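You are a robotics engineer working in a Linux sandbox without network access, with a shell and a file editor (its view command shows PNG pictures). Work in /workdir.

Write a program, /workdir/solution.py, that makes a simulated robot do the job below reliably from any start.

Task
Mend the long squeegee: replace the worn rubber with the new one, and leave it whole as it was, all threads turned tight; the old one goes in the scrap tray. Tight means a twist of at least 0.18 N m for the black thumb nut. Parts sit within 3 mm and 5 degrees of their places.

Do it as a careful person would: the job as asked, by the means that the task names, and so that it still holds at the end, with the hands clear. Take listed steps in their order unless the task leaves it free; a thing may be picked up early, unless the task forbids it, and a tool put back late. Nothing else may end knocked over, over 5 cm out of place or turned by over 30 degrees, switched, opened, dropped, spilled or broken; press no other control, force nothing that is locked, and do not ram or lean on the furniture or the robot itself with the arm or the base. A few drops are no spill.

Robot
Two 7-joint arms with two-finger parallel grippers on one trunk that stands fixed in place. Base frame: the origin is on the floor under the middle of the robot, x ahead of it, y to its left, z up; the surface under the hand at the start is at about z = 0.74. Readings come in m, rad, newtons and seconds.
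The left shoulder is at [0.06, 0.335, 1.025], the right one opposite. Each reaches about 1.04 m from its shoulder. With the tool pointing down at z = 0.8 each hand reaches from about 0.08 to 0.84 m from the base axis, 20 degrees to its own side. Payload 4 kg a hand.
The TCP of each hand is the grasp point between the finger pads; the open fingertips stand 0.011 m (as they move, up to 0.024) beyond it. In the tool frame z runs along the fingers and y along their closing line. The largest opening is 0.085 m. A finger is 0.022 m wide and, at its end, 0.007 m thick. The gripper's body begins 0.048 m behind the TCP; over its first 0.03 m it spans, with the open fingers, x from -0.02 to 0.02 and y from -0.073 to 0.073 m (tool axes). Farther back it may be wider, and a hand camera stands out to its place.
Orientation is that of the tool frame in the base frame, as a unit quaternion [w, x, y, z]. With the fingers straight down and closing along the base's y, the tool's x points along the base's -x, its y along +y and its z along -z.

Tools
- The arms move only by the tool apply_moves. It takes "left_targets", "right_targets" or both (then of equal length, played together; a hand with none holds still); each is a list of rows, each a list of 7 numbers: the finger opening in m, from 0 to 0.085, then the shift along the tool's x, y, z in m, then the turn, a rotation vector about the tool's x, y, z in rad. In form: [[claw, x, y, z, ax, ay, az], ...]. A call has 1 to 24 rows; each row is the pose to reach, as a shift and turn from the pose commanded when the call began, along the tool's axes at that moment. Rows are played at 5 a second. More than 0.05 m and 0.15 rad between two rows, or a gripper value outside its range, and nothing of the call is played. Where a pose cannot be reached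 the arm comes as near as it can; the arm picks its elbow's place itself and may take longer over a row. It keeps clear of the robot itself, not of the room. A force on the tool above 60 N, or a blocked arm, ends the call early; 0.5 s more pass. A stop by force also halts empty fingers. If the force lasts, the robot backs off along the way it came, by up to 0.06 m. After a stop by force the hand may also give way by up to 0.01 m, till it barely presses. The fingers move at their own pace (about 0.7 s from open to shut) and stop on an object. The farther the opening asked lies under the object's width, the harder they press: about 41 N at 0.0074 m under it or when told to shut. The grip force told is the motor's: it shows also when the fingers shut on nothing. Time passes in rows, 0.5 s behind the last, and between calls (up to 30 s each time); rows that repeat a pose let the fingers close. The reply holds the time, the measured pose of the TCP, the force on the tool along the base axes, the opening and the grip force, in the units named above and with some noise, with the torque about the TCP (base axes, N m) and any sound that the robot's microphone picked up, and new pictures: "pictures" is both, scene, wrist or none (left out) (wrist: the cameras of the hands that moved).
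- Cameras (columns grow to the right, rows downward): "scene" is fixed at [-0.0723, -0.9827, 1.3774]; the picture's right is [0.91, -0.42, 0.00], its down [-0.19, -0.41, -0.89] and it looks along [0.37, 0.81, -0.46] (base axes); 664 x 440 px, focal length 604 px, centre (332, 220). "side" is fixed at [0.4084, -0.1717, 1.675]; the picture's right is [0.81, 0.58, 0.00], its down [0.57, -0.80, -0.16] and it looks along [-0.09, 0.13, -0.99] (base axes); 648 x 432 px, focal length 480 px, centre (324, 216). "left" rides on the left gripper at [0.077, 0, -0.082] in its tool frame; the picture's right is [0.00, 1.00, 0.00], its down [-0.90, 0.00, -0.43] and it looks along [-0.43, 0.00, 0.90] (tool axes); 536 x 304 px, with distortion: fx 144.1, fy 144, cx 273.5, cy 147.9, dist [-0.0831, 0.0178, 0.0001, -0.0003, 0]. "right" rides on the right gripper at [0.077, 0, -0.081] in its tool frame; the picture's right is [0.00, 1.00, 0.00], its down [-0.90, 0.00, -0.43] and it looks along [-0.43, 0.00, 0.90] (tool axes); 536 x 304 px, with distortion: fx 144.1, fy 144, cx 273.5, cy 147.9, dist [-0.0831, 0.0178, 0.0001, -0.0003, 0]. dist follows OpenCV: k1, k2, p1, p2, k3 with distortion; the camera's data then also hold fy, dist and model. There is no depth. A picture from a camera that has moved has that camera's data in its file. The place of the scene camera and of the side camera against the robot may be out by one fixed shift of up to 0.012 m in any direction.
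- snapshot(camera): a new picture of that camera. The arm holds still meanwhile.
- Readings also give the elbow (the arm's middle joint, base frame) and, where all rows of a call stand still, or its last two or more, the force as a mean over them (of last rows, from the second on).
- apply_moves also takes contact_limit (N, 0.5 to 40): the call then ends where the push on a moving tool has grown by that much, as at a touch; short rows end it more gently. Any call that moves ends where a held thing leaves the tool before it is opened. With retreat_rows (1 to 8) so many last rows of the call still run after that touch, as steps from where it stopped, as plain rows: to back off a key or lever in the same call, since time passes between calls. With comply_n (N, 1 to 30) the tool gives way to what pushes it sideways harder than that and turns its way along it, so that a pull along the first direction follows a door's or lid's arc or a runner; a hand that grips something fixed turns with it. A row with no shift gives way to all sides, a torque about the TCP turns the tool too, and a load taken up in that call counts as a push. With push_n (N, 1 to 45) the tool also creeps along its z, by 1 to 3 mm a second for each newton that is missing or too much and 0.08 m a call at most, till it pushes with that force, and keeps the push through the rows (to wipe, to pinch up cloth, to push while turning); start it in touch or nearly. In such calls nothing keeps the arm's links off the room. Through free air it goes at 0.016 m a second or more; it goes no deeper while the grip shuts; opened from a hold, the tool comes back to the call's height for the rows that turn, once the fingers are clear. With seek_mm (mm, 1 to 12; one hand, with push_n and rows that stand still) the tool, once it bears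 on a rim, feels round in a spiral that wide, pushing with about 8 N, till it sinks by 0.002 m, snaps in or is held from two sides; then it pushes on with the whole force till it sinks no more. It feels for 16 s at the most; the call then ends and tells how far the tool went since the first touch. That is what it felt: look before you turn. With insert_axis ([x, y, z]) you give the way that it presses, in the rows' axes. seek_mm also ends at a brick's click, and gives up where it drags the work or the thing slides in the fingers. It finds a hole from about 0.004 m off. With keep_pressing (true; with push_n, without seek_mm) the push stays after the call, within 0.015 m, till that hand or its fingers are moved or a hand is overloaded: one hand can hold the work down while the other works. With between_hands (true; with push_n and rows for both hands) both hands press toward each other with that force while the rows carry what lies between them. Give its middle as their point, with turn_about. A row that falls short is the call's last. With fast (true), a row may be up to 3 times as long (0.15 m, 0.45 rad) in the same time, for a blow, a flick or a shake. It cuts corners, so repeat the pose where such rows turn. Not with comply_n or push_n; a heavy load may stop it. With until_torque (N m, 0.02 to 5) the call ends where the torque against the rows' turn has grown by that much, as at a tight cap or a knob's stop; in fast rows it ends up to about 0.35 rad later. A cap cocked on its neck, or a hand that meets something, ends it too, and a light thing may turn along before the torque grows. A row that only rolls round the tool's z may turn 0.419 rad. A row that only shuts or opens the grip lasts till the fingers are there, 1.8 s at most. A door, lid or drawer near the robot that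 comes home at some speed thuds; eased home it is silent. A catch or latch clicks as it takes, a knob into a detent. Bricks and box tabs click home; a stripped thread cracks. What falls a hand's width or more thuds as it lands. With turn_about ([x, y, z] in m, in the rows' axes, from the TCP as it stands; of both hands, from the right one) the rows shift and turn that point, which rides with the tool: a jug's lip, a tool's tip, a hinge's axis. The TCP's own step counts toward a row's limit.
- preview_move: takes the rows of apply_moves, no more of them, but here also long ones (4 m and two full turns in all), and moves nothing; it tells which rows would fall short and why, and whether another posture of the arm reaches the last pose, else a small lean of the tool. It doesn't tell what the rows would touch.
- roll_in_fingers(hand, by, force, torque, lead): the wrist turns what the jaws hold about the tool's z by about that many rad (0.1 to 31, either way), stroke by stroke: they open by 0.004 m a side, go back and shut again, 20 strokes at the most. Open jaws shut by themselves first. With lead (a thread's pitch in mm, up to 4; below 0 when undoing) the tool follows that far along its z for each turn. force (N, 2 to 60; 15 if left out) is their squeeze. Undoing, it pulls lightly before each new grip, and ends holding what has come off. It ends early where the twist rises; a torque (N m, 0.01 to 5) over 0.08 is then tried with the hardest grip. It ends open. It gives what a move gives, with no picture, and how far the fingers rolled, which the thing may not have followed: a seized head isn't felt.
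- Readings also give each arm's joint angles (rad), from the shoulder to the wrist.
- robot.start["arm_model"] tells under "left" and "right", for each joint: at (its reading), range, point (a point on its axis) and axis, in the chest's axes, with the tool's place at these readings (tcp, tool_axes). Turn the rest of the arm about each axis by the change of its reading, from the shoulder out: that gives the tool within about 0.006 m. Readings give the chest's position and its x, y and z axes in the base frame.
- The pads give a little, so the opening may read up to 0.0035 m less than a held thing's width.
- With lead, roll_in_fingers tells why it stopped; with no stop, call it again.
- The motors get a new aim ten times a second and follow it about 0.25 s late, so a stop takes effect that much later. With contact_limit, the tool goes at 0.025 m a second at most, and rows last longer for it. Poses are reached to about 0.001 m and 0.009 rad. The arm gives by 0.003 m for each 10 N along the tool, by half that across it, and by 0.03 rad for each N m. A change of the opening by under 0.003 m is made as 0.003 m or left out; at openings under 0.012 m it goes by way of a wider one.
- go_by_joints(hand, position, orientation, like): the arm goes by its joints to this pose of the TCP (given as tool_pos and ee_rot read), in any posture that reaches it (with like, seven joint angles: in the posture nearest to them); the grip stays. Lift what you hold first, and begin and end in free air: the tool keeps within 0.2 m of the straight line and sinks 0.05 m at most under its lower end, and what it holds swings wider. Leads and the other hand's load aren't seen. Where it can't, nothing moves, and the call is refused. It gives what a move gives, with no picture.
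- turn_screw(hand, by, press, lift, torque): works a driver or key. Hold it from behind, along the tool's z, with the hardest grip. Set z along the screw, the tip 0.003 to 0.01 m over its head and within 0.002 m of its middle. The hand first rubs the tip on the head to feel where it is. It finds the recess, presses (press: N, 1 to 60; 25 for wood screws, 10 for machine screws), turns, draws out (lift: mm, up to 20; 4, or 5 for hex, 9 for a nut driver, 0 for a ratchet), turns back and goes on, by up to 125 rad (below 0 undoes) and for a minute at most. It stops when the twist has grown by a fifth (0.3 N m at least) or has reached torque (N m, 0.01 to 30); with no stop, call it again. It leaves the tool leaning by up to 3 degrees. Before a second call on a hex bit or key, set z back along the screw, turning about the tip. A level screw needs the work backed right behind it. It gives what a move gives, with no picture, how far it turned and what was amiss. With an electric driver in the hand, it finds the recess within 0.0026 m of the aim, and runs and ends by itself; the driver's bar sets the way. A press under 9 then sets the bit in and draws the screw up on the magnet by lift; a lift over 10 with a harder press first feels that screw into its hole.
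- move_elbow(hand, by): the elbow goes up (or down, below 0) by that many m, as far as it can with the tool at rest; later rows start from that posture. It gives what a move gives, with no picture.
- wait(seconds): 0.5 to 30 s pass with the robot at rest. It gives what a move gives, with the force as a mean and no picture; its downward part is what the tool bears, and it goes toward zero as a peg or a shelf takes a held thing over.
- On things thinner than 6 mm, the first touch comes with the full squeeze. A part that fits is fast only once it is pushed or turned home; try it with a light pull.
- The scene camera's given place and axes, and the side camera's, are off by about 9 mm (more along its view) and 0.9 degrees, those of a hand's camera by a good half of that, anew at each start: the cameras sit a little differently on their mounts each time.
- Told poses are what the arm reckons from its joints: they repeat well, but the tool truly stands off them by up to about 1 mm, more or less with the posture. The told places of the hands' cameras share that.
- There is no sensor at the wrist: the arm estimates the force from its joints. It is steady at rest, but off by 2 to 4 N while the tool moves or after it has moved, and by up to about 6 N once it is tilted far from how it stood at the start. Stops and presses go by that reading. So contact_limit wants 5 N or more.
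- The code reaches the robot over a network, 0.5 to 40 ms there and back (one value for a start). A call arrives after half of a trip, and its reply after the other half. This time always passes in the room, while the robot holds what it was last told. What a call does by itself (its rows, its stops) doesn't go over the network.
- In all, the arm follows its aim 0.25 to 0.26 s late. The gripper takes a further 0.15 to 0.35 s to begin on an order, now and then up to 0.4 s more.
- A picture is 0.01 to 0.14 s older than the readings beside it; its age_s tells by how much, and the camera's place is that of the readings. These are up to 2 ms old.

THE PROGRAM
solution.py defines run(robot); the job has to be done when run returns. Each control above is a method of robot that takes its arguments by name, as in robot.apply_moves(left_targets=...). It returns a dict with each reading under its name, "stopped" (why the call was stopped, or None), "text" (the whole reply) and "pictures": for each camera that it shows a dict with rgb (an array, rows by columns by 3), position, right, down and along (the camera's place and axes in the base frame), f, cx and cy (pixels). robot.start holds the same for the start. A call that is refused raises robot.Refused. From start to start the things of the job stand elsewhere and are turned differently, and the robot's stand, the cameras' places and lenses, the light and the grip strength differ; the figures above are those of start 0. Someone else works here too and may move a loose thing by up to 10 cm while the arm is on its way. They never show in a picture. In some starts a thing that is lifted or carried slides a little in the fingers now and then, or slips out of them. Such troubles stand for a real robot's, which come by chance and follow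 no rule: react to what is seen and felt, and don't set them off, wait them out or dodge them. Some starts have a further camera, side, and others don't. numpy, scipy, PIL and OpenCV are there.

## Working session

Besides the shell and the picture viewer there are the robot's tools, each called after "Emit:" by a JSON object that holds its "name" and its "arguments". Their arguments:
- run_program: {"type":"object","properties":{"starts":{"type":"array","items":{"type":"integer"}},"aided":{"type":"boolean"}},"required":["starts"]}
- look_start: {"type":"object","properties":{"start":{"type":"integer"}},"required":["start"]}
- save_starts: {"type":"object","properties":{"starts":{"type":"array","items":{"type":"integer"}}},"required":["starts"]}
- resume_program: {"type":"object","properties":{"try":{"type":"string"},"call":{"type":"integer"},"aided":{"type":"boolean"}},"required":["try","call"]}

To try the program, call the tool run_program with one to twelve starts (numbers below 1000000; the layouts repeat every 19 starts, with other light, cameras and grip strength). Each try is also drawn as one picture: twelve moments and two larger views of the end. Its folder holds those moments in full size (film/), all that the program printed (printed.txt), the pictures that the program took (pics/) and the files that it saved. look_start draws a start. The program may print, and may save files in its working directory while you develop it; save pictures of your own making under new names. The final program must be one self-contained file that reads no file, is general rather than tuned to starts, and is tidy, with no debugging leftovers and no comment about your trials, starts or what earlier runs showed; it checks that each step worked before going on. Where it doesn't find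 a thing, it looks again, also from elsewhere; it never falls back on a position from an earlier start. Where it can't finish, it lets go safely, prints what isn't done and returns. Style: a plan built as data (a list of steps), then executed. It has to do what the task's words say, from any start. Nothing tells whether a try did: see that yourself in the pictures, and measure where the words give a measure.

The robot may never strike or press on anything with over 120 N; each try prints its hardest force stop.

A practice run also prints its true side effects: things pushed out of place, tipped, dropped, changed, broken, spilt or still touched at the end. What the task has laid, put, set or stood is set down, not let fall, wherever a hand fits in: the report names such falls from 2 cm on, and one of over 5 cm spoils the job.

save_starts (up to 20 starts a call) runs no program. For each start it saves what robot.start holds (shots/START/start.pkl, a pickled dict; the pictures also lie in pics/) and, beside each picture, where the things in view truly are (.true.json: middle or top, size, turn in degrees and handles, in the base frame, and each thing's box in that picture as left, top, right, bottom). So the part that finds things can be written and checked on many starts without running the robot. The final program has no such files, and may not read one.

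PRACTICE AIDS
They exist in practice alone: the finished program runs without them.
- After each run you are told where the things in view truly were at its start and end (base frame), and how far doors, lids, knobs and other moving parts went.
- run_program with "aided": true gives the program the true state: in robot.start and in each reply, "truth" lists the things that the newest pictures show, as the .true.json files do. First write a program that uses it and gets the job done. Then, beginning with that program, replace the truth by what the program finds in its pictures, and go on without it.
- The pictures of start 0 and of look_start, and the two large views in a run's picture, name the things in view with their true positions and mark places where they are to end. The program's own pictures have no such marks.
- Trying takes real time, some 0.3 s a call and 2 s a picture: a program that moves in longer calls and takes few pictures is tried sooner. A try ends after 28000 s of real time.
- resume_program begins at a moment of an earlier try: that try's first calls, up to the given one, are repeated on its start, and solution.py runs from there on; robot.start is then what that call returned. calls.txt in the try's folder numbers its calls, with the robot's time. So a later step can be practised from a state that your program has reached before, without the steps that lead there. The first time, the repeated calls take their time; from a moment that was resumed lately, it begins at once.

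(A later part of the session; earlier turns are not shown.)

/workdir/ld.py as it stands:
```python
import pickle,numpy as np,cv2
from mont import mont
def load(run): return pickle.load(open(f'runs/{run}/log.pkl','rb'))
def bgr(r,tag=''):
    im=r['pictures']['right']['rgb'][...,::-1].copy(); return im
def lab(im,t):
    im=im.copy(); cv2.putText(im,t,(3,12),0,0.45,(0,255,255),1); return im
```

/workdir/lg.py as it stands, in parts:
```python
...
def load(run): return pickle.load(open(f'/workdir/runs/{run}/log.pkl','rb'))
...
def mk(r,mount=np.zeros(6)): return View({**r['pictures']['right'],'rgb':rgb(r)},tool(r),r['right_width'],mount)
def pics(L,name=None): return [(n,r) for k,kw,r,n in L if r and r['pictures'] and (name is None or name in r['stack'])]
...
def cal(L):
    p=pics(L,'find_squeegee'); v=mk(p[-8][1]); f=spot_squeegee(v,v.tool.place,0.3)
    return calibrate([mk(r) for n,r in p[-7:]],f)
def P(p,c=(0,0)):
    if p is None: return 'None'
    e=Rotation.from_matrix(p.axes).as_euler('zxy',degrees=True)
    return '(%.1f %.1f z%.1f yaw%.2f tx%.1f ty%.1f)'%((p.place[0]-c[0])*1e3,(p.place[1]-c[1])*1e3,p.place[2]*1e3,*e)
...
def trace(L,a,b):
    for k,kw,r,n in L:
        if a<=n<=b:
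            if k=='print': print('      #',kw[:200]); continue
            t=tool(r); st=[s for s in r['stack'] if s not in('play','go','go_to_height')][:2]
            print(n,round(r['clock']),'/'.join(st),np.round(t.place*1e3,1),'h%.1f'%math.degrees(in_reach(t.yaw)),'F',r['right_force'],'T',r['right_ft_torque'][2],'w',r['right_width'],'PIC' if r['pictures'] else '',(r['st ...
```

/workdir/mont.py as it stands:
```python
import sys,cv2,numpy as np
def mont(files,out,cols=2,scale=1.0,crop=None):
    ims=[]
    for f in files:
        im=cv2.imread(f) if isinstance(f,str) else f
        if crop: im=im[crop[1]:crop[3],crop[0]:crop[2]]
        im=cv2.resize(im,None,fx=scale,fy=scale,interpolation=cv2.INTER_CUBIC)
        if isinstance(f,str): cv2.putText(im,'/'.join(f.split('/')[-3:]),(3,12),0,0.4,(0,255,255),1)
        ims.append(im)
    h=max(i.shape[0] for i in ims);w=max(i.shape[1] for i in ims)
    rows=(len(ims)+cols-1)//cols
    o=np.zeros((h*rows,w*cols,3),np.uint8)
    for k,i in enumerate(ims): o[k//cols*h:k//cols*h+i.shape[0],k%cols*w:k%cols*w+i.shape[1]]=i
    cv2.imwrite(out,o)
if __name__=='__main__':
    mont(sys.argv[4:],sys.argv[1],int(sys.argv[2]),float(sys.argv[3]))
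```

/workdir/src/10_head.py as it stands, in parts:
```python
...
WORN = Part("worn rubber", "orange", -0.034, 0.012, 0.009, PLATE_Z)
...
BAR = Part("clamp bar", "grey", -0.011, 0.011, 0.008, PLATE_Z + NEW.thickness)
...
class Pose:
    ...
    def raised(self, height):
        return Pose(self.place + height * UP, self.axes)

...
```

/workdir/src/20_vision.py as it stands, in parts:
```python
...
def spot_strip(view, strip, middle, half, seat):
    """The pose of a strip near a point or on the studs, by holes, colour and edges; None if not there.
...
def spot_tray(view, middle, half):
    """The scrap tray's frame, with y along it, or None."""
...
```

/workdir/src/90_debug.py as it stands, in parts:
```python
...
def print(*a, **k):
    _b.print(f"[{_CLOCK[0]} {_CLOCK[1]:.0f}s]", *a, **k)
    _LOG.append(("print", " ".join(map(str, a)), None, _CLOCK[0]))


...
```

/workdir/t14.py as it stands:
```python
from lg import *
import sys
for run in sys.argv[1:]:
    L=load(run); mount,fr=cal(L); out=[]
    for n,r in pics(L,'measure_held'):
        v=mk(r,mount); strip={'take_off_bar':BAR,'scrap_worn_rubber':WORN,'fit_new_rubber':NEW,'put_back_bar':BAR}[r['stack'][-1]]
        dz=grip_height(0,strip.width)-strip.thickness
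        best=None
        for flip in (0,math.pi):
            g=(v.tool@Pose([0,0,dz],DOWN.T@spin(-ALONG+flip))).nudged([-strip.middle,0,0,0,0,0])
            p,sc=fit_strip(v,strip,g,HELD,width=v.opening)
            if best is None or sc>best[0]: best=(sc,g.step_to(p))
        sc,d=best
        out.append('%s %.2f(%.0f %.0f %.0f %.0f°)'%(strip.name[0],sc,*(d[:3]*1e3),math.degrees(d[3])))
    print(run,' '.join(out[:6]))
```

Emit:
{"name": "run_program", "arguments": {"starts": [32,33,34,35,36,37,38,39,40,41,42,43]}}

```text
start 32: the program ran to its end; ended at 1023 s after 561 calls; force stops 0; side effects: none; picture: runs/016_start32/film.png
truly, at the start (base frame, m): new rubber middle [0.383, 0.059, 0.744], turned -90.0 degrees; clamp bar middle [0.48, -0.11, 0.775], turned -90.0 degrees; black thumb nut middle [0.48, -0.04, 0.786], turned -90.0 degrees; black thumb nut middle [0.48, -0.11, 0.786], turned -90.0 degrees; black thumb nut middle [0.48, -0.18, 0.786], turned -90.0 degrees; worn rubber middle [0.469, -0.11, 0.766], turned -90.0 degrees; scrap top [0.364, -0.228, 0.744], turned -89.0 degrees; scrap tray middle [0.364, -0.228, 0.752], turned -89.0 degrees; green bundle middle [0.465, -0.45, 0.748], turned 0.0 degrees; long squeegee middle [0.513, -0.11, 0.768], turned -90.0 degrees; orange bundle middle [0.465, -0.525, 0.748], turned 0.0 degrees; yellow mesh panel middle [0.515, 0.263, 0.75], turned 0.0 degrees; red frame clip middle [0.374, 0.265, 0.748], turned -90.0 degrees; red frame clip middle [0.306, 0.265, 0.748], turned -90.0 degrees; red frame clip middle [0.374, 0.325, 0.748], turned -90.0 degrees; squeegee leaflet middle [0.758, -0.085, 0.873], turned -94.0 degrees
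truly, at the end (base frame, m): new rubber middle [0.47, -0.11, 0.766], turned -91.0 degrees; clamp bar middle [0.48, -0.11, 0.775], turned -91.0 degrees; black thumb nut middle [0.481, -0.04, 0.786], turned 169.0 degrees; black thumb nut middle [0.48, -0.11, 0.786], turned -143.0 degrees; black thumb nut middle [0.48, -0.18, 0.786], turned -162.0 degrees; worn rubber middle [0.365, -0.226, 0.748], turned -89.0 degrees; scrap top [0.365, -0.228, 0.744], turned -89.0 degrees; corner pin middle [0.335, 0.463, 0.76], turned -90.0 degrees; corner pin middle [0.335, 0.419, 0.76], turned -90.0 degrees; short frame bar middle [0.357, 0.7, 0.75], turned -90.0 degrees; short frame bar middle [0.305, 0.7, 0.75], turned -90.0 degrees; long frame bar middle [0.507, 0.64, 0.75], turned 0.0 degrees; red frame clip middle [0.374, 0.325, 0.748], turned -90.0 degrees; red frame clip middle [0.306, 0.325, 0.748], turned -90.0 degrees; long frame bar middle [0.507, 0.692, 0.75], turned 0.0 degrees; scrap tray middle [0.365, -0.228, 0.752], turned -89.0 degrees
...........................................................................................................................................................................................................................................................................................................................................................................................................................................................................................................................................................................................................................................................................................................................................................................................................................................................................................................................................................................................................................................................................................................................................................................................................................................................................................................................................................................................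..........................................................................................................................................................................................................................................................................................................................................................................................................................................................................................................................................................................................................................................................................................................................................................................................................................................................................................................................................................................................................................................................................................................................................................................
['Done: take the hand clear']

start 33: the program ran to its end; ended at 1013 s after 547 calls; force stops 0; side effects: none; picture: runs/016_start33/film.png
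truly, at the start (base frame, m): new rubber middle [0.327, 0.255, 0.744], turned -97.0 degrees; clamp bar middle [0.43, 0.09, 0.775], turned -90.0 degrees; black thumb nut middle [0.43, 0.16, 0.786], turned -90.0 degrees; black thumb nut middle [0.43, 0.09, 0.786], turned -90.0 degrees; black thumb nut middle [0.43, 0.02, 0.786], turned -90.0 degrees; worn rubber middle [0.419, 0.09, 0.766], turned -90.0 degrees; scrap top [0.289, -0.034, 0.744], turned -102.0 degrees; yellow mesh panel middle [0.465, 0.463, 0.75], turned 0.0 degrees; red frame clip middle [0.324, 0.465, 0.748], turned -90.0 degrees; red frame clip middle [0.324, 0.525, 0.748], turned -90.0 degrees; long squeegee middle [0.463, 0.09, 0.768], turned -90.0 degrees; red frame clip middle [0.256, 0.465, 0.748], turned -90.0 degrees; scrap tray middle [0.289, -0.034, 0.752], turned -102.0 degrees; green bundle middle [0.415, -0.25, 0.748], turned 0.0 degrees; red frame clip middle [0.256, 0.525, 0.748], turned -90.0 degrees; corner pin middle [0.285, 0.619, 0.76], turned -90.0 degrees
truly, at the end (base frame, m): new rubber middle [0.419, 0.09, 0.766], turned -91.0 degrees; clamp bar middle [0.43, 0.09, 0.775], turned -91.0 degrees; black thumb nut middle [0.431, 0.16, 0.786], turned -148.0 degrees; black thumb nut middle [0.43, 0.09, 0.786], turned -153.0 degrees; black thumb nut middle [0.43, 0.02, 0.786], turned -159.0 degrees; worn rubber middle [0.289, -0.033, 0.748], turned -102.0 degrees; scrap top [0.289, -0.034, 0.744], turned -102.0 degrees; red frame clip middle [0.324, 0.525, 0.748], turned -90.0 degrees; red frame clip middle [0.324, 0.465, 0.748], turned -90.0 degrees; corner pin middle [0.285, 0.619, 0.76], turned -90.0 degrees; red frame clip middle [0.256, 0.525, 0.748], turned -90.0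 degrees; red frame clip middle [0.256, 0.465, 0.748], turned -90.0 degrees; yellow mesh panel middle [0.465, 0.463, 0.75], turned 0.0 degrees; corner pin middle [0.285, 0.663, 0.76], turned -90.0 degrees; green bundle middle [0.415, -0.25, 0.748], turned 0.0 degrees; orange bundle middle [0.415, -0.325, 0.748], turned 0.0 degrees
...................................................................................................................................................................................................................................................................................................................................................................................................................................................................................................................................................................................................................................................................................................................................................................................................................................................................................................................................................................................................................................................................................................................................................................................................................................................................................................................................................................................................................................................................................................................................................................................................................................................................................................................................................................................................................................................................................................................................................................................................................................................................................................................................................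..................................................................................................................................................................................................................................................................................................................................................................................................................
['Done: take the hand clear']

start 34: the program ran to its end; ended at 1039 s after 569 calls; force stops 0; side effects: none; picture: runs/016_start34/film.png
truly, at the start (base frame, m): new rubber middle [0.351, 0.151, 0.744], turned -70.0 degrees; clamp bar middle [0.48, -0.06, 0.775], turned -90.0 degrees; black thumb nut middle [0.48, 0.01, 0.786], turned -90.0 degrees; black thumb nut middle [0.48, -0.06, 0.786], turned -90.0 degrees; black thumb nut middle [0.48, -0.13, 0.786], turned -90.0 degrees; worn rubber middle [0.469, -0.06, 0.766], turned -90.0 degrees; scrap top [0.364, -0.194, 0.744], turned -85.0 degrees; green bundle middle [0.465, -0.4, 0.748], turned 0.0 degrees; scrap tray middle [0.364, -0.194, 0.752], turned -85.0 degrees; orange bundle middle [0.465, -0.475, 0.748], turned 0.0 degrees; long squeegee middle [0.513, -0.06, 0.768], turned -90.0 degrees; red frame clip middle [0.374, 0.315, 0.748], turned -90.0 degrees; yellow mesh panel middle [0.515, 0.313, 0.75], turned 0.0 degrees; squeegee leaflet middle [0.726, -0.027, 0.873], turned -81.0 degrees; red frame clip middle [0.306, 0.315, 0.748], turned -90.0 degrees; white sample box left side middle [0.466, -0.557, 0.741], turned to 0.0 degrees (shut 90.0, open 0.0)
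truly, at the end (base frame, m): new rubber middle [0.469, -0.061, 0.766], turned -90.0 degrees; clamp bar middle [0.481, -0.061, 0.775], turned -90.0 degrees; black thumb nut middle [0.481, 0.01, 0.786], turned -149.0 degrees; black thumb nut middle [0.48, -0.06, 0.786], turned -161.0 degrees; black thumb nut middle [0.48, -0.13, 0.786], turned 171.0 degrees; worn rubber middle [0.363, -0.195, 0.748], turned -85.0 degrees; scrap top [0.364, -0.194, 0.744], turned -85.0 degrees; corner pin middle [0.335, 0.513, 0.76], turned -90.0 degrees; corner pin middle [0.335, 0.469, 0.76], turned -90.0 degrees; red frame clip middle [0.374, 0.375, 0.748], turned -90.0 degrees; red frame clip middle [0.306, 0.375, 0.748], turned -90.0 degrees; red frame clip middle [0.374, 0.315, 0.748], turned -90.0 degrees; red frame clip middle [0.306, 0.315, 0.748], turned -90.0 degrees; long frame bar middle [0.507, 0.69, 0.75], turned 0.0 degrees; short frame bar middle [0.357, 0.75, 0.75], turned -90.0 degrees; short frame bar middle [0.305, 0.75, 0.75], turned -90.0 degrees
truly, parts that move: white sample box left side turns from 90 (shut) to 0 (open) degrees: 0 at the start, 0 to 0 on the way, 0 at the end; white sample box left front ear turns from 90 (shut) to 0 (open) degrees: -0 at the start, -0 to -0 on the way, -0 at the end
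................................................................................................................................................................................................................................................................................................................................................................................................................................................................................................................................................................................................................................................................................................................................................................................................................................................................................................................................................................................................................................................................................................................................................................................................................................................................................................................................................................................................................................................................................................................................................................................................................................................................................................................................................................................................................................................................................................................................................................................................................................................................................................................................................................................................................................................................................................................................................................................................................................................................................................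.....................................................................
['Done: take the hand clear']

start 35: the program ran to its end; ended at 1020 s after 554 calls; force stops 0; side effects: none; picture: runs/016_start35/film.png
truly, at the start (base frame, m): new rubber middle [0.453, 0.161, 0.744], turned 166.0 degrees; clamp bar middle [0.48, -0.06, 0.775], turned -90.0 degrees; black thumb nut middle [0.48, 0.01, 0.786], turned -90.0 degrees; black thumb nut middle [0.48, -0.06, 0.786], turned -90.0 degrees; black thumb nut middle [0.48, -0.13, 0.786], turned -90.0 degrees; worn rubber middle [0.469, -0.06, 0.766], turned -90.0 degrees; scrap top [0.336, -0.141, 0.744], turned -102.0 degrees; yellow mesh panel middle [0.515, 0.313, 0.75], turned 0.0 degrees; red frame clip middle [0.374, 0.315, 0.748], turned -90.0 degrees; green bundle middle [0.465, -0.4, 0.748], turned 0.0 degrees; red frame clip middle [0.374, 0.375, 0.748], turned -90.0 degrees; red frame clip middle [0.306, 0.315, 0.748], turned -90.0 degrees; orange bundle middle [0.465, -0.475, 0.748], turned 0.0 degrees; scrap tray middle [0.336, -0.141, 0.752], turned -102.0 degrees; long squeegee middle [0.513, -0.06, 0.768], turned -90.0 degrees; red frame clip middle [0.306, 0.375, 0.748], turned -90.0 degrees
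truly, at the end (base frame, m): new rubber middle [0.469, -0.06, 0.766], turned -90.0 degrees; clamp bar middle [0.48, -0.061, 0.775], turned -91.0 degrees; black thumb nut middle [0.481, 0.01, 0.786], turned -146.0 degrees; black thumb nut middle [0.48, -0.06, 0.786], turned -147.0 degrees; black thumb nut middle [0.48, -0.13, 0.786], turned -159.0 degrees; worn rubber middle [0.338, -0.141, 0.748], turned -101.0 degrees; scrap top [0.337, -0.142, 0.744], turned -102.0 degrees; corner pin middle [0.335, 0.513, 0.76], turned -90.0 degrees; corner pin middle [0.335, 0.469, 0.76], turned -90.0 degrees; red frame clip middle [0.374, 0.375, 0.748], turned -90.0 degrees; red frame clip middle [0.306, 0.375, 0.748], turned -90.0 degrees; red frame clip middle [0.374, 0.315, 0.748], turned -90.0 degrees; red frame clip middle [0.306, 0.315, 0.748], turned -90.0 degrees; long frame bar middle [0.507, 0.69, 0.75], turned 0.0 degrees; short frame bar middle [0.357, 0.75, 0.75], turned -90.0 degrees; short frame bar middle [0.305, 0.75, 0.75], turned -90.0 degrees
...............................................................................................................................................................................................................................................................................................................................................................................................................................................................................................................................................................................................................................................................................................................................................................................................................................................................................................................................................................................................................................................................................................................................................................................................................................................................................................................................................................................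......................................................................................................................................................................................................................................................................................................................................................................................................................................................................................................................................................................................................................................................................................................................................................................................................................................................................................................................................................................................................................................................................................................................................................................................
['Done: take the hand clear']

start 36: the program ran to its end; ended at 1039 s after 557 calls; force stops 0; side effects: none; picture: runs/016_start36/film.png
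truly, at the start (base frame, m): new rubber middle [0.327, 0.125, 0.744], turned 83.0 degrees; clamp bar middle [0.43, -0.06, 0.775], turned -90.0 degrees; black thumb nut middle [0.43, 0.01, 0.786], turned -90.0 degrees; black thumb nut middle [0.43, -0.06, 0.786], turned -90.0 degrees; black thumb nut middle [0.43, -0.13, 0.786], turned -90.0 degrees; worn rubber middle [0.419, -0.06, 0.766], turned -90.0 degrees; scrap top [0.301, -0.191, 0.744], turned -97.0 degrees; green bundle middle [0.415, -0.4, 0.748], turned 0.0 degrees; scrap tray middle [0.301, -0.191, 0.752], turned -97.0 degrees; long squeegee middle [0.463, -0.06, 0.768], turned -90.0 degrees; yellow mesh panel middle [0.465, 0.313, 0.75], turned 0.0 degrees; orange bundle middle [0.415, -0.475, 0.748], turned 0.0 degrees; red frame clip middle [0.324, 0.315, 0.748], turned -90.0 degrees; squeegee leaflet middle [0.677, -0.006, 0.873], turned -86.0 degrees; red frame clip middle [0.256, 0.315, 0.748], turned -90.0 degrees; red frame clip middle [0.324, 0.375, 0.748], turned -90.0 degrees
truly, at the end (base frame, m): new rubber middle [0.42, -0.059, 0.766], turned -90.0 degrees; clamp bar middle [0.431, -0.058, 0.775], turned -90.0 degrees; black thumb nut middle [0.431, 0.011, 0.786], turned -144.0 degrees; black thumb nut middle [0.43, -0.059, 0.786], turned -156.0 degrees; black thumb nut middle [0.43, -0.129, 0.786], turned -166.0 degrees; worn rubber middle [0.299, -0.19, 0.748], turned -97.0 degrees; scrap top [0.3, -0.191, 0.744], turned -97.0 degrees; corner pin middle [0.285, 0.513, 0.76], turned -90.0 degrees; corner pin middle [0.285, 0.469, 0.76], turned -90.0 degrees; red frame clip middle [0.324, 0.375, 0.748], turned -90.0 degrees; red frame clip middle [0.256, 0.375, 0.748], turned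 -90.0 degrees; long frame bar middle [0.457, 0.69, 0.75], turned 0.0 degrees; red frame clip middle [0.324, 0.315, 0.748], turned -90.0 degrees; red frame clip middle [0.256, 0.315, 0.748], turned -90.0 degrees; yellow mesh panel middle [0.465, 0.313, 0.75], turned 0.0 degrees; short frame bar middle [0.307, 0.75, 0.75], turned -90.0 degrees
truly, parts that move: white sample box left back ear turns from 90 (shut) to 0 (open) degrees: 0 at the start, 0 to 0 on the way, 0 at the end
......................................................................................................................................................................................................................................................................................................................................................................................................................................................................................................................................................................................................................................................................................................................................................................................................................................................................................................................................................................................................................................................................................................................................................................................................................................................................................................................................................................................................................................................................................................................................................................................................................................................................................................................................................................................................................................................................................................................................................................................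...............................................................................................................................................................................................................................................................................................................................................................................................................................................................................................................................................................................
['Done: take the hand clear']

start 37: the program ran to its end; ended at 1153 s after 643 calls; force stops 0; side effects: none; picture: runs/016_start37/film.png
truly, at the start (base frame, m): new rubber middle [0.341, 0.16, 0.744], turned 89.0 degrees; clamp bar middle [0.48, -0.06, 0.775], turned -90.0 degrees; black thumb nut middle [0.48, 0.01, 0.786], turned -90.0 degrees; black thumb nut middle [0.48, -0.06, 0.786], turned -90.0 degrees; black thumb nut middle [0.48, -0.13, 0.786], turned -90.0 degrees; worn rubber middle [0.469, -0.06, 0.766], turned -90.0 degrees; scrap top [0.329, -0.114, 0.744], turned -91.0 degrees; green bundle middle [0.465, -0.4, 0.748], turned 0.0 degrees; long squeegee middle [0.513, -0.06, 0.768], turned -90.0 degrees; scrap tray middle [0.329, -0.114, 0.752], turned -91.0 degrees; orange bundle middle [0.465, -0.475, 0.748], turned 0.0 degrees; red frame clip middle [0.374, 0.315, 0.748], turned -90.0 degrees; yellow mesh panel middle [0.515, 0.313, 0.75], turned 0.0 degrees; red frame clip middle [0.306, 0.315, 0.748], turned -90.0 degrees; red frame clip middle [0.374, 0.375, 0.748], turned -90.0 degrees; squeegee leaflet middle [0.734, -0.012, 0.873], turned -91.0 degrees
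truly, at the end (base frame, m): new rubber middle [0.47, -0.059, 0.766], turned -90.0 degrees; clamp bar middle [0.481, -0.059, 0.775], turned -90.0 degrees; black thumb nut middle [0.481, 0.011, 0.786], turned 162.0 degrees; black thumb nut middle [0.48, -0.059, 0.786], turned 168.0 degrees; black thumb nut middle [0.48, -0.129, 0.786], turned -147.0 degrees; worn rubber middle [0.333, -0.114, 0.748], turned -90.0 degrees; scrap top [0.33, -0.114, 0.744], turned -91.0 degrees; corner pin middle [0.335, 0.513, 0.76], turned -90.0 degrees; corner pin middle [0.335, 0.469, 0.76], turned -90.0 degrees; red frame clip middle [0.374, 0.375, 0.748], turned -90.0 degrees; red frame clip middle [0.306, 0.375, 0.748], turned -90.0 degrees; red frame clip middle [0.374, 0.315, 0.748], turned -90.0 degrees; red frame clip middle [0.306, 0.315, 0.748], turned -90.0 degrees; long frame bar middle [0.507, 0.69, 0.75], turned 0.0 degrees; short frame bar middle [0.357, 0.75, 0.75], turned -90.0 degrees; short frame bar middle [0.305, 0.75, 0.75], turned -90.0 degrees
truly, parts that move: white sample box left side turns from 90 (shut) to 0 (open) degrees: 0 at the start, 0 to 0 on the way, 0 at the end; white sample box left back ear turns from 90 (shut) to 0 (open) degrees: 0 at the start, 0 to 0 on the way, 0 at the end
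................................................................................................................................................................................................................................................................................................................................................................................................................................................................................................................................................................................................................................................................................................................................................................................................................................................................................................................................................................................................................................................................................................................................................................................................................................................................................................................................................................................................................................................................................................................................................................................................................................................................................................................................................................................................................................................................................................................................................................................................................................................................................................................................................................................................................................................................................................................................................................................................................................................................................................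.....................................................................
['Done: take the hand clear']

start 38: the program ran to its end; ended at 979 s after 519 calls; force stops 0; side effects: none; picture: runs/016_start38/film.png
truly, at the start (base frame, m): new rubber middle [0.341, 0.087, 0.744], turned -96.0 degrees; clamp bar middle [0.48, -0.06, 0.775], turned -90.0 degrees; black thumb nut middle [0.48, 0.01, 0.786], turned -90.0 degrees; black thumb nut middle [0.48, -0.06, 0.786], turned -90.0 degrees; black thumb nut middle [0.48, -0.13, 0.786], turned -90.0 degrees; worn rubber middle [0.469, -0.06, 0.766], turned -90.0 degrees; scrap top [0.334, -0.181, 0.744], turned -93.0 degrees; long squeegee middle [0.513, -0.06, 0.768], turned -90.0 degrees; green bundle middle [0.465, -0.4, 0.748], turned 0.0 degrees; squeegee leaflet middle [0.692, -0.059, 0.873], turned -87.0 degrees; yellow mesh panel middle [0.515, 0.313, 0.75], turned 0.0 degrees; red frame clip middle [0.374, 0.315, 0.748], turned -90.0 degrees; scrap tray middle [0.334, -0.181, 0.752], turned -93.0 degrees; orange bundle middle [0.465, -0.475, 0.748], turned 0.0 degrees; red frame clip middle [0.306, 0.315, 0.748], turned -90.0 degrees; red frame clip middle [0.374, 0.375, 0.748], turned -90.0 degrees
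truly, at the end (base frame, m): new rubber middle [0.469, -0.06, 0.766], turned -90.0 degrees; clamp bar middle [0.48, -0.061, 0.775], turned -90.0 degrees; black thumb nut middle [0.48, 0.01, 0.786], turned -141.0 degrees; black thumb nut middle [0.48, -0.06, 0.786], turned -153.0 degrees; black thumb nut middle [0.48, -0.13, 0.786], turned -161.0 degrees; worn rubber middle [0.335, -0.181, 0.748], turned -93.0 degrees; scrap top [0.334, -0.181, 0.744], turned -93.0 degrees; corner pin middle [0.335, 0.513, 0.76], turned -90.0 degrees; corner pin middle [0.335, 0.469, 0.76], turned -90.0 degrees; red frame clip middle [0.374, 0.375, 0.748], turned -90.0 degrees; red frame clip middle [0.306, 0.375, 0.748], turned -90.0 degrees; red frame clip middle [0.374, 0.315, 0.748], turned -90.0 degrees; red frame clip middle [0.306, 0.315, 0.748], turned -90.0 degrees; long frame bar middle [0.507, 0.69, 0.75], turned 0.0 degrees; short frame bar middle [0.357, 0.75, 0.75], turned -90.0 degrees; short frame bar middle [0.305, 0.75, 0.75], turned -90.0 degrees
truly, parts that move: white sample box left side turns from 90 (shut) to 0 (open) degrees: 0 at the start, 0 to 0 on the way, 0 at the end
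................................................................................................................................................................................................................................................................................................................................................................................................................................................................................................................................................................................................................................................................................................................................................................................................................................................................................................................................................................................................................................................................................................................................................................................................................................................................................................................................................................................................................................................................................................................................................................................................................................................................................................................................................................................................................................................................................................................................................................................................................................................................................................................................................................................................................................................................................................................................................................................................................................................................................................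.....................................................................
['Done: take the hand clear']

start 39: the program ran to its end; ended at 1149 s after 661 calls; force stops 0; side effects: none; picture: runs/016_start39/film.png
truly, at the start (base frame, m): new rubber middle [0.351, 0.142, 0.744], turned 115.0 degrees; clamp bar middle [0.48, -0.06, 0.775], turned -90.0 degrees; black thumb nut middle [0.48, 0.01, 0.786], turned -90.0 degrees; black thumb nut middle [0.48, -0.06, 0.786], turned -90.0 degrees; black thumb nut middle [0.48, -0.13, 0.786], turned -90.0 degrees; worn rubber middle [0.469, -0.06, 0.766], turned -90.0 degrees; scrap top [0.336, -0.185, 0.744], turned -100.0 degrees; long squeegee middle [0.513, -0.06, 0.768], turned -90.0 degrees; squeegee leaflet middle [0.716, 0.055, 0.873], turned -92.0 degrees; green bundle middle [0.465, -0.4, 0.748], turned 0.0 degrees; scrap tray middle [0.336, -0.185, 0.752], turned -100.0 degrees; orange bundle middle [0.465, -0.475, 0.748], turned 0.0 degrees; yellow mesh panel middle [0.515, 0.313, 0.75], turned 0.0 degrees; red frame clip middle [0.374, 0.315, 0.748], turned -90.0 degrees; red frame clip middle [0.306, 0.315, 0.748], turned -90.0 degrees; red frame clip middle [0.374, 0.375, 0.748], turned -90.0 degrees
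truly, at the end (base frame, m): new rubber middle [0.47, -0.059, 0.766], turned -90.0 degrees; clamp bar middle [0.48, -0.059, 0.775], turned -90.0 degrees; black thumb nut middle [0.481, 0.01, 0.786], turned -146.0 degrees; black thumb nut middle [0.48, -0.06, 0.786], turned 169.0 degrees; black thumb nut middle [0.48, -0.13, 0.786], turned -159.0 degrees; worn rubber middle [0.338, -0.185, 0.748], turned -100.0 degrees; scrap top [0.337, -0.185, 0.744], turned -100.0 degrees; corner pin middle [0.335, 0.513, 0.76], turned -90.0 degrees; corner pin middle [0.335, 0.469, 0.76], turned -90.0 degrees; red frame clip middle [0.374, 0.375, 0.748], turned -90.0 degrees; red frame clip middle [0.306, 0.375, 0.748], turned -90.0 degrees; red frame clip middle [0.374, 0.315, 0.748], turned -90.0 degrees; red frame clip middle [0.306, 0.315, 0.748], turned -90.0 degrees; long frame bar middle [0.507, 0.69, 0.75], turned 0.0 degrees; short frame bar middle [0.357, 0.75, 0.75], turned -90.0 degrees; short frame bar middle [0.305, 0.75, 0.75], turned -90.0 degrees
truly, parts that move: white sample box left side turns from 90 (shut) to 0 (open) degrees: 0 at the start, 0 to 0 on the way, 0 at the end; white sample box left front ear turns from 90 (shut) to 0 (open) degrees: -0 at the start, -0 to -0 on the way, -0 at the end
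................................................................................................................................................................................................................................................................................................................................................................................................................................................................................................................................................................................................................................................................................................................................................................................................................................................................................................................................................................................................................................................................................................................................................................................................................................................................................................................................................................................................................................................................................................................................................................................................................................................................................................................................................................................................................................................................................................................................................................................................................................................................................................................................................................................................................................................................................................................................................................................................................................................................................................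.....................................................................
['Done: take the hand clear']

start 40: the program ran to its end; ended at 1153 s after 697 calls; force stops 0; side effects: none; picture: runs/016_start40/film.png
truly, at the start (base frame, m): new rubber middle [0.358, 0.094, 0.744], turned 2.0 degrees; clamp bar middle [0.43, -0.11, 0.775], turned -90.0 degrees; black thumb nut middle [0.43, -0.04, 0.786], turned -90.0 degrees; black thumb nut middle [0.43, -0.11, 0.786], turned -90.0 degrees; black thumb nut middle [0.43, -0.18, 0.786], turned -90.0 degrees; worn rubber middle [0.419, -0.11, 0.766], turned -90.0 degrees; scrap top [0.267, -0.195, 0.744], turned -94.0 degrees; green bundle middle [0.415, -0.45, 0.748], turned 0.0 degrees; long squeegee middle [0.463, -0.11, 0.768], turned -90.0 degrees; orange bundle middle [0.415, -0.525, 0.748], turned 0.0 degrees; squeegee leaflet middle [0.706, -0.136, 0.873], turned -86.0 degrees; red frame clip middle [0.324, 0.265, 0.748], turned -90.0 degrees; yellow mesh panel middle [0.465, 0.263, 0.75], turned 0.0 degrees; scrap tray middle [0.267, -0.195, 0.752], turned -94.0 degrees; red frame clip middle [0.256, 0.265, 0.748], turned -90.0 degrees; white sample box left back ear middle [0.503, -0.607, 0.741], turned to 0.0 degrees (shut 90.0, open 0.0)
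truly, at the end (base frame, m): new rubber middle [0.419, -0.11, 0.766], turned -90.0 degrees; clamp bar middle [0.431, -0.109, 0.775], turned -90.0 degrees; black thumb nut middle [0.431, -0.04, 0.786], turned -130.0 degrees; black thumb nut middle [0.43, -0.11, 0.786], turned -151.0 degrees; black thumb nut middle [0.43, -0.18, 0.786], turned -146.0 degrees; worn rubber middle [0.269, -0.195, 0.748], turned -93.0 degrees; scrap top [0.268, -0.196, 0.744], turned -94.0 degrees; scrap tray middle [0.268, -0.196, 0.752], turned -94.0 degrees; corner pin middle [0.285, 0.463, 0.76], turned -90.0 degrees; corner pin middle [0.285, 0.419, 0.76], turned -90.0 degrees; long squeegee middle [0.463, -0.11, 0.768], turned -90.0 degrees; long frame bar middle [0.457, 0.64, 0.75], turned 0.0 degrees; short frame bar middle [0.307, 0.7, 0.75], turned -90.0 degrees; red frame clip middle [0.324, 0.325, 0.748], turned -90.0 degrees; long frame bar middle [0.457, 0.692, 0.75], turned 0.0 degrees; short frame bar middle [0.255, 0.7, 0.75], turned -90.0 degrees
truly, parts that move: white sample box left back ear turns from 90 (shut) to 0 (open) degrees: 0 at the start, 0 to 0 on the way, 0 at the end; white sample box left side turns from 90 (shut) to 0 (open) degrees: 0 at the start, 0 to 0 on the way, 0 at the end; white sample box left lid wing turns from 90 (shut) to 0 (open) degrees: 0 at the start, 0 to 0 on the way, 0 at the end; white sample box left front ear turns from 90 (shut) to 0 (open) degrees: -0 at the start, -0 to -0 on the way, -0 at the end
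..............................................................................................................................................................................................................................................................................................................................................................................................................................................................................................................................................................................................................................................................................................................................................................................................................................................................................................................................................................................................................................................................................................................................................................................................................................................................................................................................................................................................................................................................................................................................................................................................................................................................................................................................................................................................................................................................................................................................................................................................................................................................................................................................................................................................................................................................................................................................................................................................................................................................................................
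['Could not see that the worn rubber is in the scrap tray: the worn rubber could not be picked up.']

start 41: the program ran to its end; ended at 999 s after 542 calls; force stops 0; side effects: none; picture: runs/016_start41/film.png
truly, at the start (base frame, m): new rubber middle [0.376, 0.055, 0.744], turned -121.0 degrees; clamp bar middle [0.48, -0.11, 0.775], turned -90.0 degrees; black thumb nut middle [0.48, -0.04, 0.786], turned -90.0 degrees; black thumb nut middle [0.48, -0.11, 0.786], turned -90.0 degrees; black thumb nut middle [0.48, -0.18, 0.786], turned -90.0 degrees; worn rubber middle [0.469, -0.11, 0.766], turned -90.0 degrees; scrap top [0.355, -0.244, 0.744], turned -94.0 degrees; yellow mesh panel middle [0.515, 0.263, 0.75], turned 0.0 degrees; scrap tray middle [0.355, -0.244, 0.752], turned -94.0 degrees; red frame clip middle [0.374, 0.265, 0.748], turned -90.0 degrees; green bundle middle [0.465, -0.45, 0.748], turned 0.0 degrees; long squeegee middle [0.513, -0.11, 0.768], turned -90.0 degrees; red frame clip middle [0.374, 0.325, 0.748], turned -90.0 degrees; red frame clip middle [0.306, 0.265, 0.748], turned -90.0 degrees; squeegee leaflet middle [0.756, -0.095, 0.873], turned -99.0 degrees; orange bundle middle [0.465, -0.525, 0.748], turned 0.0 degrees
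truly, at the end (base frame, m): new rubber middle [0.469, -0.109, 0.766], turned -90.0 degrees; clamp bar middle [0.48, -0.109, 0.775], turned -91.0 degrees; black thumb nut middle [0.481, -0.039, 0.786], turned -150.0 degrees; black thumb nut middle [0.48, -0.109, 0.786], turned -149.0 degrees; black thumb nut middle [0.48, -0.179, 0.786], turned -158.0 degrees; worn rubber middle [0.356, -0.245, 0.748], turned -94.0 degrees; scrap top [0.356, -0.244, 0.744], turned -94.0 degrees; corner pin middle [0.335, 0.463, 0.76], turned -90.0 degrees; corner pin middle [0.335, 0.419, 0.76], turned -90.0 degrees; short frame bar middle [0.357, 0.7, 0.75], turned -90.0 degrees; short frame bar middle [0.305, 0.7, 0.75], turned -90.0 degrees; long frame bar middle [0.507, 0.64, 0.75], turned 0.0 degrees; red frame clip middle [0.374, 0.325, 0.748], turned -90.0 degrees; red frame clip middle [0.306, 0.325, 0.748], turned -90.0 degrees; long frame bar middle [0.507, 0.692, 0.75], turned 0.0 degrees; red frame clip middle [0.374, 0.265, 0.748], turned -90.0 degrees
.................................................................................................................................................................................................................................................................................................................................................................................................................................................................................................................................................................................................................................................................................................................................................................................................................................................................................................................................................................................................................................................................................................................................................................................................................................................................................................................................................................................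....................................................................................................................................................................................................................................................................................................................................................................................................................................................................................................................................................................................................................................................................................................................................................................................................................................................................................................................................................................................................................................................................................................................................................................................
['Done: take the hand clear']

start 42: the program ran to its end; ended at 1001 s after 543 calls; force stops 0; side effects: none; picture: runs/016_start42/film.png
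truly, at the start (base frame, m): new rubber middle [0.409, 0.2, 0.744], turned -164.0 degrees; clamp bar middle [0.43, -0.01, 0.775], turned -90.0 degrees; black thumb nut middle [0.43, 0.06, 0.786], turned -90.0 degrees; black thumb nut middle [0.43, -0.01, 0.786], turned -90.0 degrees; black thumb nut middle [0.43, -0.08, 0.786], turned -90.0 degrees; worn rubber middle [0.419, -0.01, 0.766], turned -90.0 degrees; scrap top [0.285, -0.109, 0.744], turned -87.0 degrees; long squeegee middle [0.463, -0.01, 0.768], turned -90.0 degrees; scrap tray middle [0.285, -0.109, 0.752], turned -87.0 degrees; squeegee leaflet middle [0.705, -0.043, 0.873], turned -82.0 degrees; green bundle middle [0.415, -0.35, 0.748], turned 0.0 degrees; yellow mesh panel middle [0.465, 0.363, 0.75], turned 0.0 degrees; red frame clip middle [0.324, 0.365, 0.748], turned -90.0 degrees; red frame clip middle [0.256, 0.365, 0.748], turned -90.0 degrees; orange bundle middle [0.415, -0.425, 0.748], turned 0.0 degrees; red frame clip middle [0.324, 0.425, 0.748], turned -90.0 degrees
truly, at the end (base frame, m): new rubber middle [0.419, -0.011, 0.766], turned -90.0 degrees; clamp bar middle [0.43, -0.011, 0.775], turned -90.0 degrees; black thumb nut middle [0.431, 0.06, 0.786], turned -153.0 degrees; black thumb nut middle [0.43, -0.01, 0.786], turned -157.0 degrees; black thumb nut middle [0.43, -0.08, 0.786], turned -165.0 degrees; worn rubber middle [0.285, -0.109, 0.748], turned -87.0 degrees; scrap top [0.285, -0.109, 0.744], turned -87.0 degrees; corner pin middle [0.285, 0.519, 0.76], turned -90.0 degrees; corner pin middle [0.285, 0.563, 0.76], turned -90.0 degrees; red frame clip middle [0.324, 0.425, 0.748], turned -90.0 degrees; red frame clip middle [0.256, 0.425, 0.748], turned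 -90.0 degrees; red frame clip middle [0.324, 0.365, 0.748], turned -90.0 degrees; red frame clip middle [0.256, 0.365, 0.748], turned -90.0 degrees; yellow mesh panel middle [0.465, 0.363, 0.75], turned 0.0 degrees; long frame bar middle [0.457, 0.74, 0.75], turned 0.0 degrees; silkscreen leaflet middle [0.694, 0.575, 0.873], turned -90.0 degrees
..................................................................................................................................................................................................................................................................................................................................................................................................................................................................................................................................................................................................................................................................................................................................................................................................................................................................................................................................................................................................................................................................................................................................................................................................................................................................................................................................................................................................................................................................................................................................................................................................................................................................................................................................................................................................................................................................................................................................................................................................................................................................................................................................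...................................................................................................................................................................................................................................................................................................................................................................................................................................
['Done: take the hand clear']

start 43: the program ran to its end; ended at 1045 s after 579 calls; force stops 0; side effects: none; picture: runs/016_start43/film.png
truly, at the start (base frame, m): new rubber middle [0.381, 0.149, 0.744], turned 96.0 degrees; clamp bar middle [0.48, -0.06, 0.775], turned -90.0 degrees; black thumb nut middle [0.48, 0.01, 0.786], turned -90.0 degrees; black thumb nut middle [0.48, -0.06, 0.786], turned -90.0 degrees; black thumb nut middle [0.48, -0.13, 0.786], turned -90.0 degrees; worn rubber middle [0.469, -0.06, 0.766], turned -90.0 degrees; scrap top [0.359, -0.159, 0.744], turned -84.0 degrees; long squeegee middle [0.513, -0.06, 0.768], turned -90.0 degrees; squeegee leaflet middle [0.737, -0.031, 0.873], turned -82.0 degrees; yellow mesh panel middle [0.515, 0.313, 0.75], turned 0.0 degrees; red frame clip middle [0.374, 0.315, 0.748], turned -90.0 degrees; scrap tray middle [0.359, -0.159, 0.752], turned -84.0 degrees; red frame clip middle [0.306, 0.315, 0.748], turned -90.0 degrees; red frame clip middle [0.374, 0.375, 0.748], turned -90.0 degrees; green bundle middle [0.465, -0.4, 0.748], turned 0.0 degrees; red frame clip middle [0.306, 0.375, 0.748], turned -90.0 degrees
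truly, at the end (base frame, m): new rubber middle [0.469, -0.06, 0.766], turned -90.0 degrees; clamp bar middle [0.481, -0.06, 0.775], turned -90.0 degrees; black thumb nut middle [0.481, 0.01, 0.786], turned -154.0 degrees; black thumb nut middle [0.48, -0.06, 0.786], turned 179.0 degrees; black thumb nut middle [0.48, -0.13, 0.786], turned -143.0 degrees; worn rubber middle [0.358, -0.158, 0.748], turned -84.0 degrees; scrap top [0.358, -0.159, 0.744], turned -84.0 degrees; corner pin middle [0.335, 0.513, 0.76], turned -90.0 degrees; corner pin middle [0.335, 0.469, 0.76], turned -90.0 degrees; red frame clip middle [0.374, 0.375, 0.748], turned -90.0 degrees; red frame clip middle [0.306, 0.375, 0.748], turned -90.0 degrees; red frame clip middle [0.374, 0.315, 0.748], turned -90.0 degrees; red frame clip middle [0.306, 0.315, 0.748], turned -90.0 degrees; long frame bar middle [0.507, 0.69, 0.75], turned 0.0 degrees; short frame bar middle [0.357, 0.75, 0.75], turned -90.0 degrees; short frame bar middle [0.305, 0.75, 0.75], turned -90.0 degrees
..................................................................................................................................................................................................................................................................................................................................................................................................................................................................................................................................................................................................................................................................................................................................................................................................................................................................................................................................................................................................................................................................................................................................................................................................................................................................................................................................................................................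...................................................................................................................................................................................................................................................................................................................................................................................................................................................................................................................................................................................................................................................................................................................................................................................................................................................................................................................................................................................................................................................................................................................................................................................
['Done: take the hand clear']
```

```bash
cd /workdir && for s in $(seq 32 43); do echo "== $s $(grep -h 'tight with' runs/016_start$s/printed.txt | awk '{print $8}' | xargs)"; grep -h "stray\|Could not\|missed\|rests\|in hand\|Trying" runs/016_start$s/printed.txt | grep -v "^\['" | cut -c1-110 | head -14; done; python3 t14.py 016_start{32..43} 2>&1 | cut -c1-220 | tail -14; python3 - <<'EOF'
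from lg import *
L=load('016_start40'); mount,frame=cal(L)
for n,r in pics(L,'check_scrap')[:6]:
    v=mk(r,mount); print(n,r['stack'][4:7],P(spot_tray(v,frame([-.08,0,0]),.35)),P(spot_strip(v,WORN,frame([-0.05,0,.749]),0.33,frame.raised(BAR.seat_z))))
n=pics(L,'check_scrap')[2][0]; trace(L,n,n+7)
EOF
```

```text
== 32 0.40 0.64 0.31
[342 590s]    nut in hand [-1.   0.5  0. ]
[342 590s] Trying again: the nut has slid in the fingers.
== 33 0.30 0.39 0.44
== 34 0.34 0.53 0.51
== 35 0.46 0.58 0.59
== 36 0.60 0.61 0.52
== 37 0.48 0.54 0.46
[365 620s]    nut in hand [-1.2 -0.  -0. ]
[365 620s] Trying again: the nut has slid in the fingers.
[474 818s] Trying again: the nut is not where it was laid.
[483 834s]    stray [423.4  95.1 753.5] 0.0007423228983357938 [True, True]
== 38 0.43 0.32 0.53
== 39 0.51 0.80 0.46
[146 300s] Trying again: the nut slipped out of the fingers.
[157 318s]    stray [398.3 -38.4 754.1] 0.00020421088321372947 [True, True]
[320 582s]    the new rubber missed the studs at 0.0260
[330 593s]    the new rubber missed the studs at 0.0257
[340 603s]    the new rubber missed the studs at 0.0249
[345 608s]    the new rubber missed the studs at 0.0258
[355 618s]    the new rubber missed the studs at 0.0254
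[360 624s]    the new rubber missed the studs at 0.0253
[369 633s]    the new rubber missed the studs at 0.0255
[375 639s]    the new rubber missed the studs at 0.0257
== 40 0.38 0.51 0.37
[695 1150s] Could not see that the worn rubber is in the scrap tray: the worn rubber could not be picked up.
== 41 0.32 0.58 0.49
== 42 0.45 0.46 0.51
== 43 0.65 0.35 0.37
016_start32 c 0.87(0 1 1 -0°) w 0.87(-0 1 -0 -0°) n 0.88(-0 0 -0 -1°) c 0.86(-0 1 -1 -1°)
016_start33 c 0.90(-0 -0 -0 -0°) w 0.90(0 0 -0 -0°) n 0.82(-0 0 -1 -0°) c 0.87(-0 -0 -0 -0°)
016_start34 c 0.88(0 -0 -1 0°) w 0.89(0 0 -0 -0°) n 0.89(0 -0 -1 -1°) c 0.89(-0 -0 -1 0°)
016_start35 c 0.87(-0 -0 -0 -0°) w 0.93(0 0 -1 -0°) n 0.87(0 -1 -1 -1°) c 0.88(-0 -0 -1 -0°)
016_start36 c 0.85(-0 0 -1 0°) w 0.89(-0 -1 -1 0°) n 0.88(-0 1 -1 0°) c 0.88(-0 -1 -0 0°)
016_start37 c 0.87(0 0 -0 -0°) w 0.89(0 0 -0 -0°) n 0.88(0 0 0 -0°) c 0.87(-0 -0 0 -0°)
016_start38 c 0.88(-0 -0 0 -0°) w 0.75(0 1 -0 -0°) n 0.87(-0 -0 -1 -0°) c 0.86(-1 0 -0 -1°)
016_start39 c 0.74(0 -1 0 0°) w 0.93(-0 1 -0 -0°) n 0.90(0 0 -5 -0°) n 0.87(-0 -0 -5 -0°) n 0.83(-0 -0 -5 -0°) n 0.87(0 -0 -5 -0°)
016_start40 c 0.84(0 0 -0 0°) w 0.93(0 -0 -1 -0°) n 0.86(-0 0 -1 0°) c 0.87(-0 -1 -0 0°)
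016_start41 c 0.90(-0 0 0 -0°) w 0.84(0 -0 -0 -0°) n 0.85(0 -0 -1 -0°) c 0.88(0 -0 -1 0°)
016_start42 c 0.87(-0 0 0 -0°) w 0.89(0 1 -0 -0°) n 0.85(-0 0 -0 -0°) c 0.88(-0 0 -1 -0°)
016_start43 c 0.83(-0 -0 0 -0°) w 0.87(0 0 -1 0°) n 0.77(0 1 0 -0°) c 0.87(-0 0 0 -0°)
529 ['search', 'find_tray', 'lies_in_tray'] (270.2 -196.1 z765.0 yaw-3.34 tx0.0 ty-0.0) (280.1 -195.6 z750.9 yaw-3.24 tx-0.2 ty-0.5)
532 ['search', 'find_strip', 'lies_in_tray'] (270.2 -195.5 z765.0 yaw-3.35 tx0.0 ty-0.0) (389.9 -330.2 z805.8 yaw-93.02 tx30.6 ty1.6)
536 ['carry_strip', 'check_scrap'] (285.9 -196.3 z765.0 yaw-3.45 tx-0.0 ty0.0) None
540 ['search', 'find_strip', 'pick_up'] (270.3 -195.8 z765.0 yaw-3.34 tx0.0 ty-0.0) (280.1 -195.4 z750.6 yaw-3.25 tx-0.4 ty-0.3)
544 ['carry_strip', 'check_scrap'] (268.5 -195.4 z765.0 yaw-3.46 tx0.0 ty0.0) (280.6 -194.5 z752.4 yaw-3.35 tx-0.2 ty-0.2)
558 ['carry_strip', 'check_scrap'] (268.5 -195.6 z765.0 yaw-3.40 tx-0.0 ty0.0) (280.6 -194.7 z752.1 yaw-3.29 tx0.1 ty-0.1)
536 1002 look/look [ 364.1 -353.7  850.4] h-191.1 F [2.0, 0.2, 0.2] T 0.2 w 0.0604 PIC 
537 1004 set_fingers/open_up [ 364.  -353.6  850.4] h-191.1 F [2.1, 0.1, 0.2] T 0.21 w 0.0851  
538 1009 move/travel [ 368.7 -160.   944. ] h-40.5 F [0.4, -0.5, -0.7] T 0.08 w 0.0851  
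539 1011 move/travel [ 370.2 -108.9  970. ] h0.1 F [1.2, -0.2, -1.1] T 0.18 w 0.0851  
540 1011 look/look [ 370.2 -109.1  970. ] h-0.0 F [1.3, -0.1, -1.2] T 0.19 w 0.0851 PIC 
541 1013 set_fingers/open_up [ 370.2 -109.1  970. ] h-0.1 F [1.2, -0.1, -1.2] T 0.19 w 0.0604  
542 1016 move/travel [ 268.8 -194.3  829.6] h-93.1 F [0.1, -0.5, -1.9] T 0.01 w 0.0604  
543 1017 move/travel [ 269.  -195.   803.5] h-93.0 F [0.9, 0.4, -0.8] T 0.18 w 0.0604  
```

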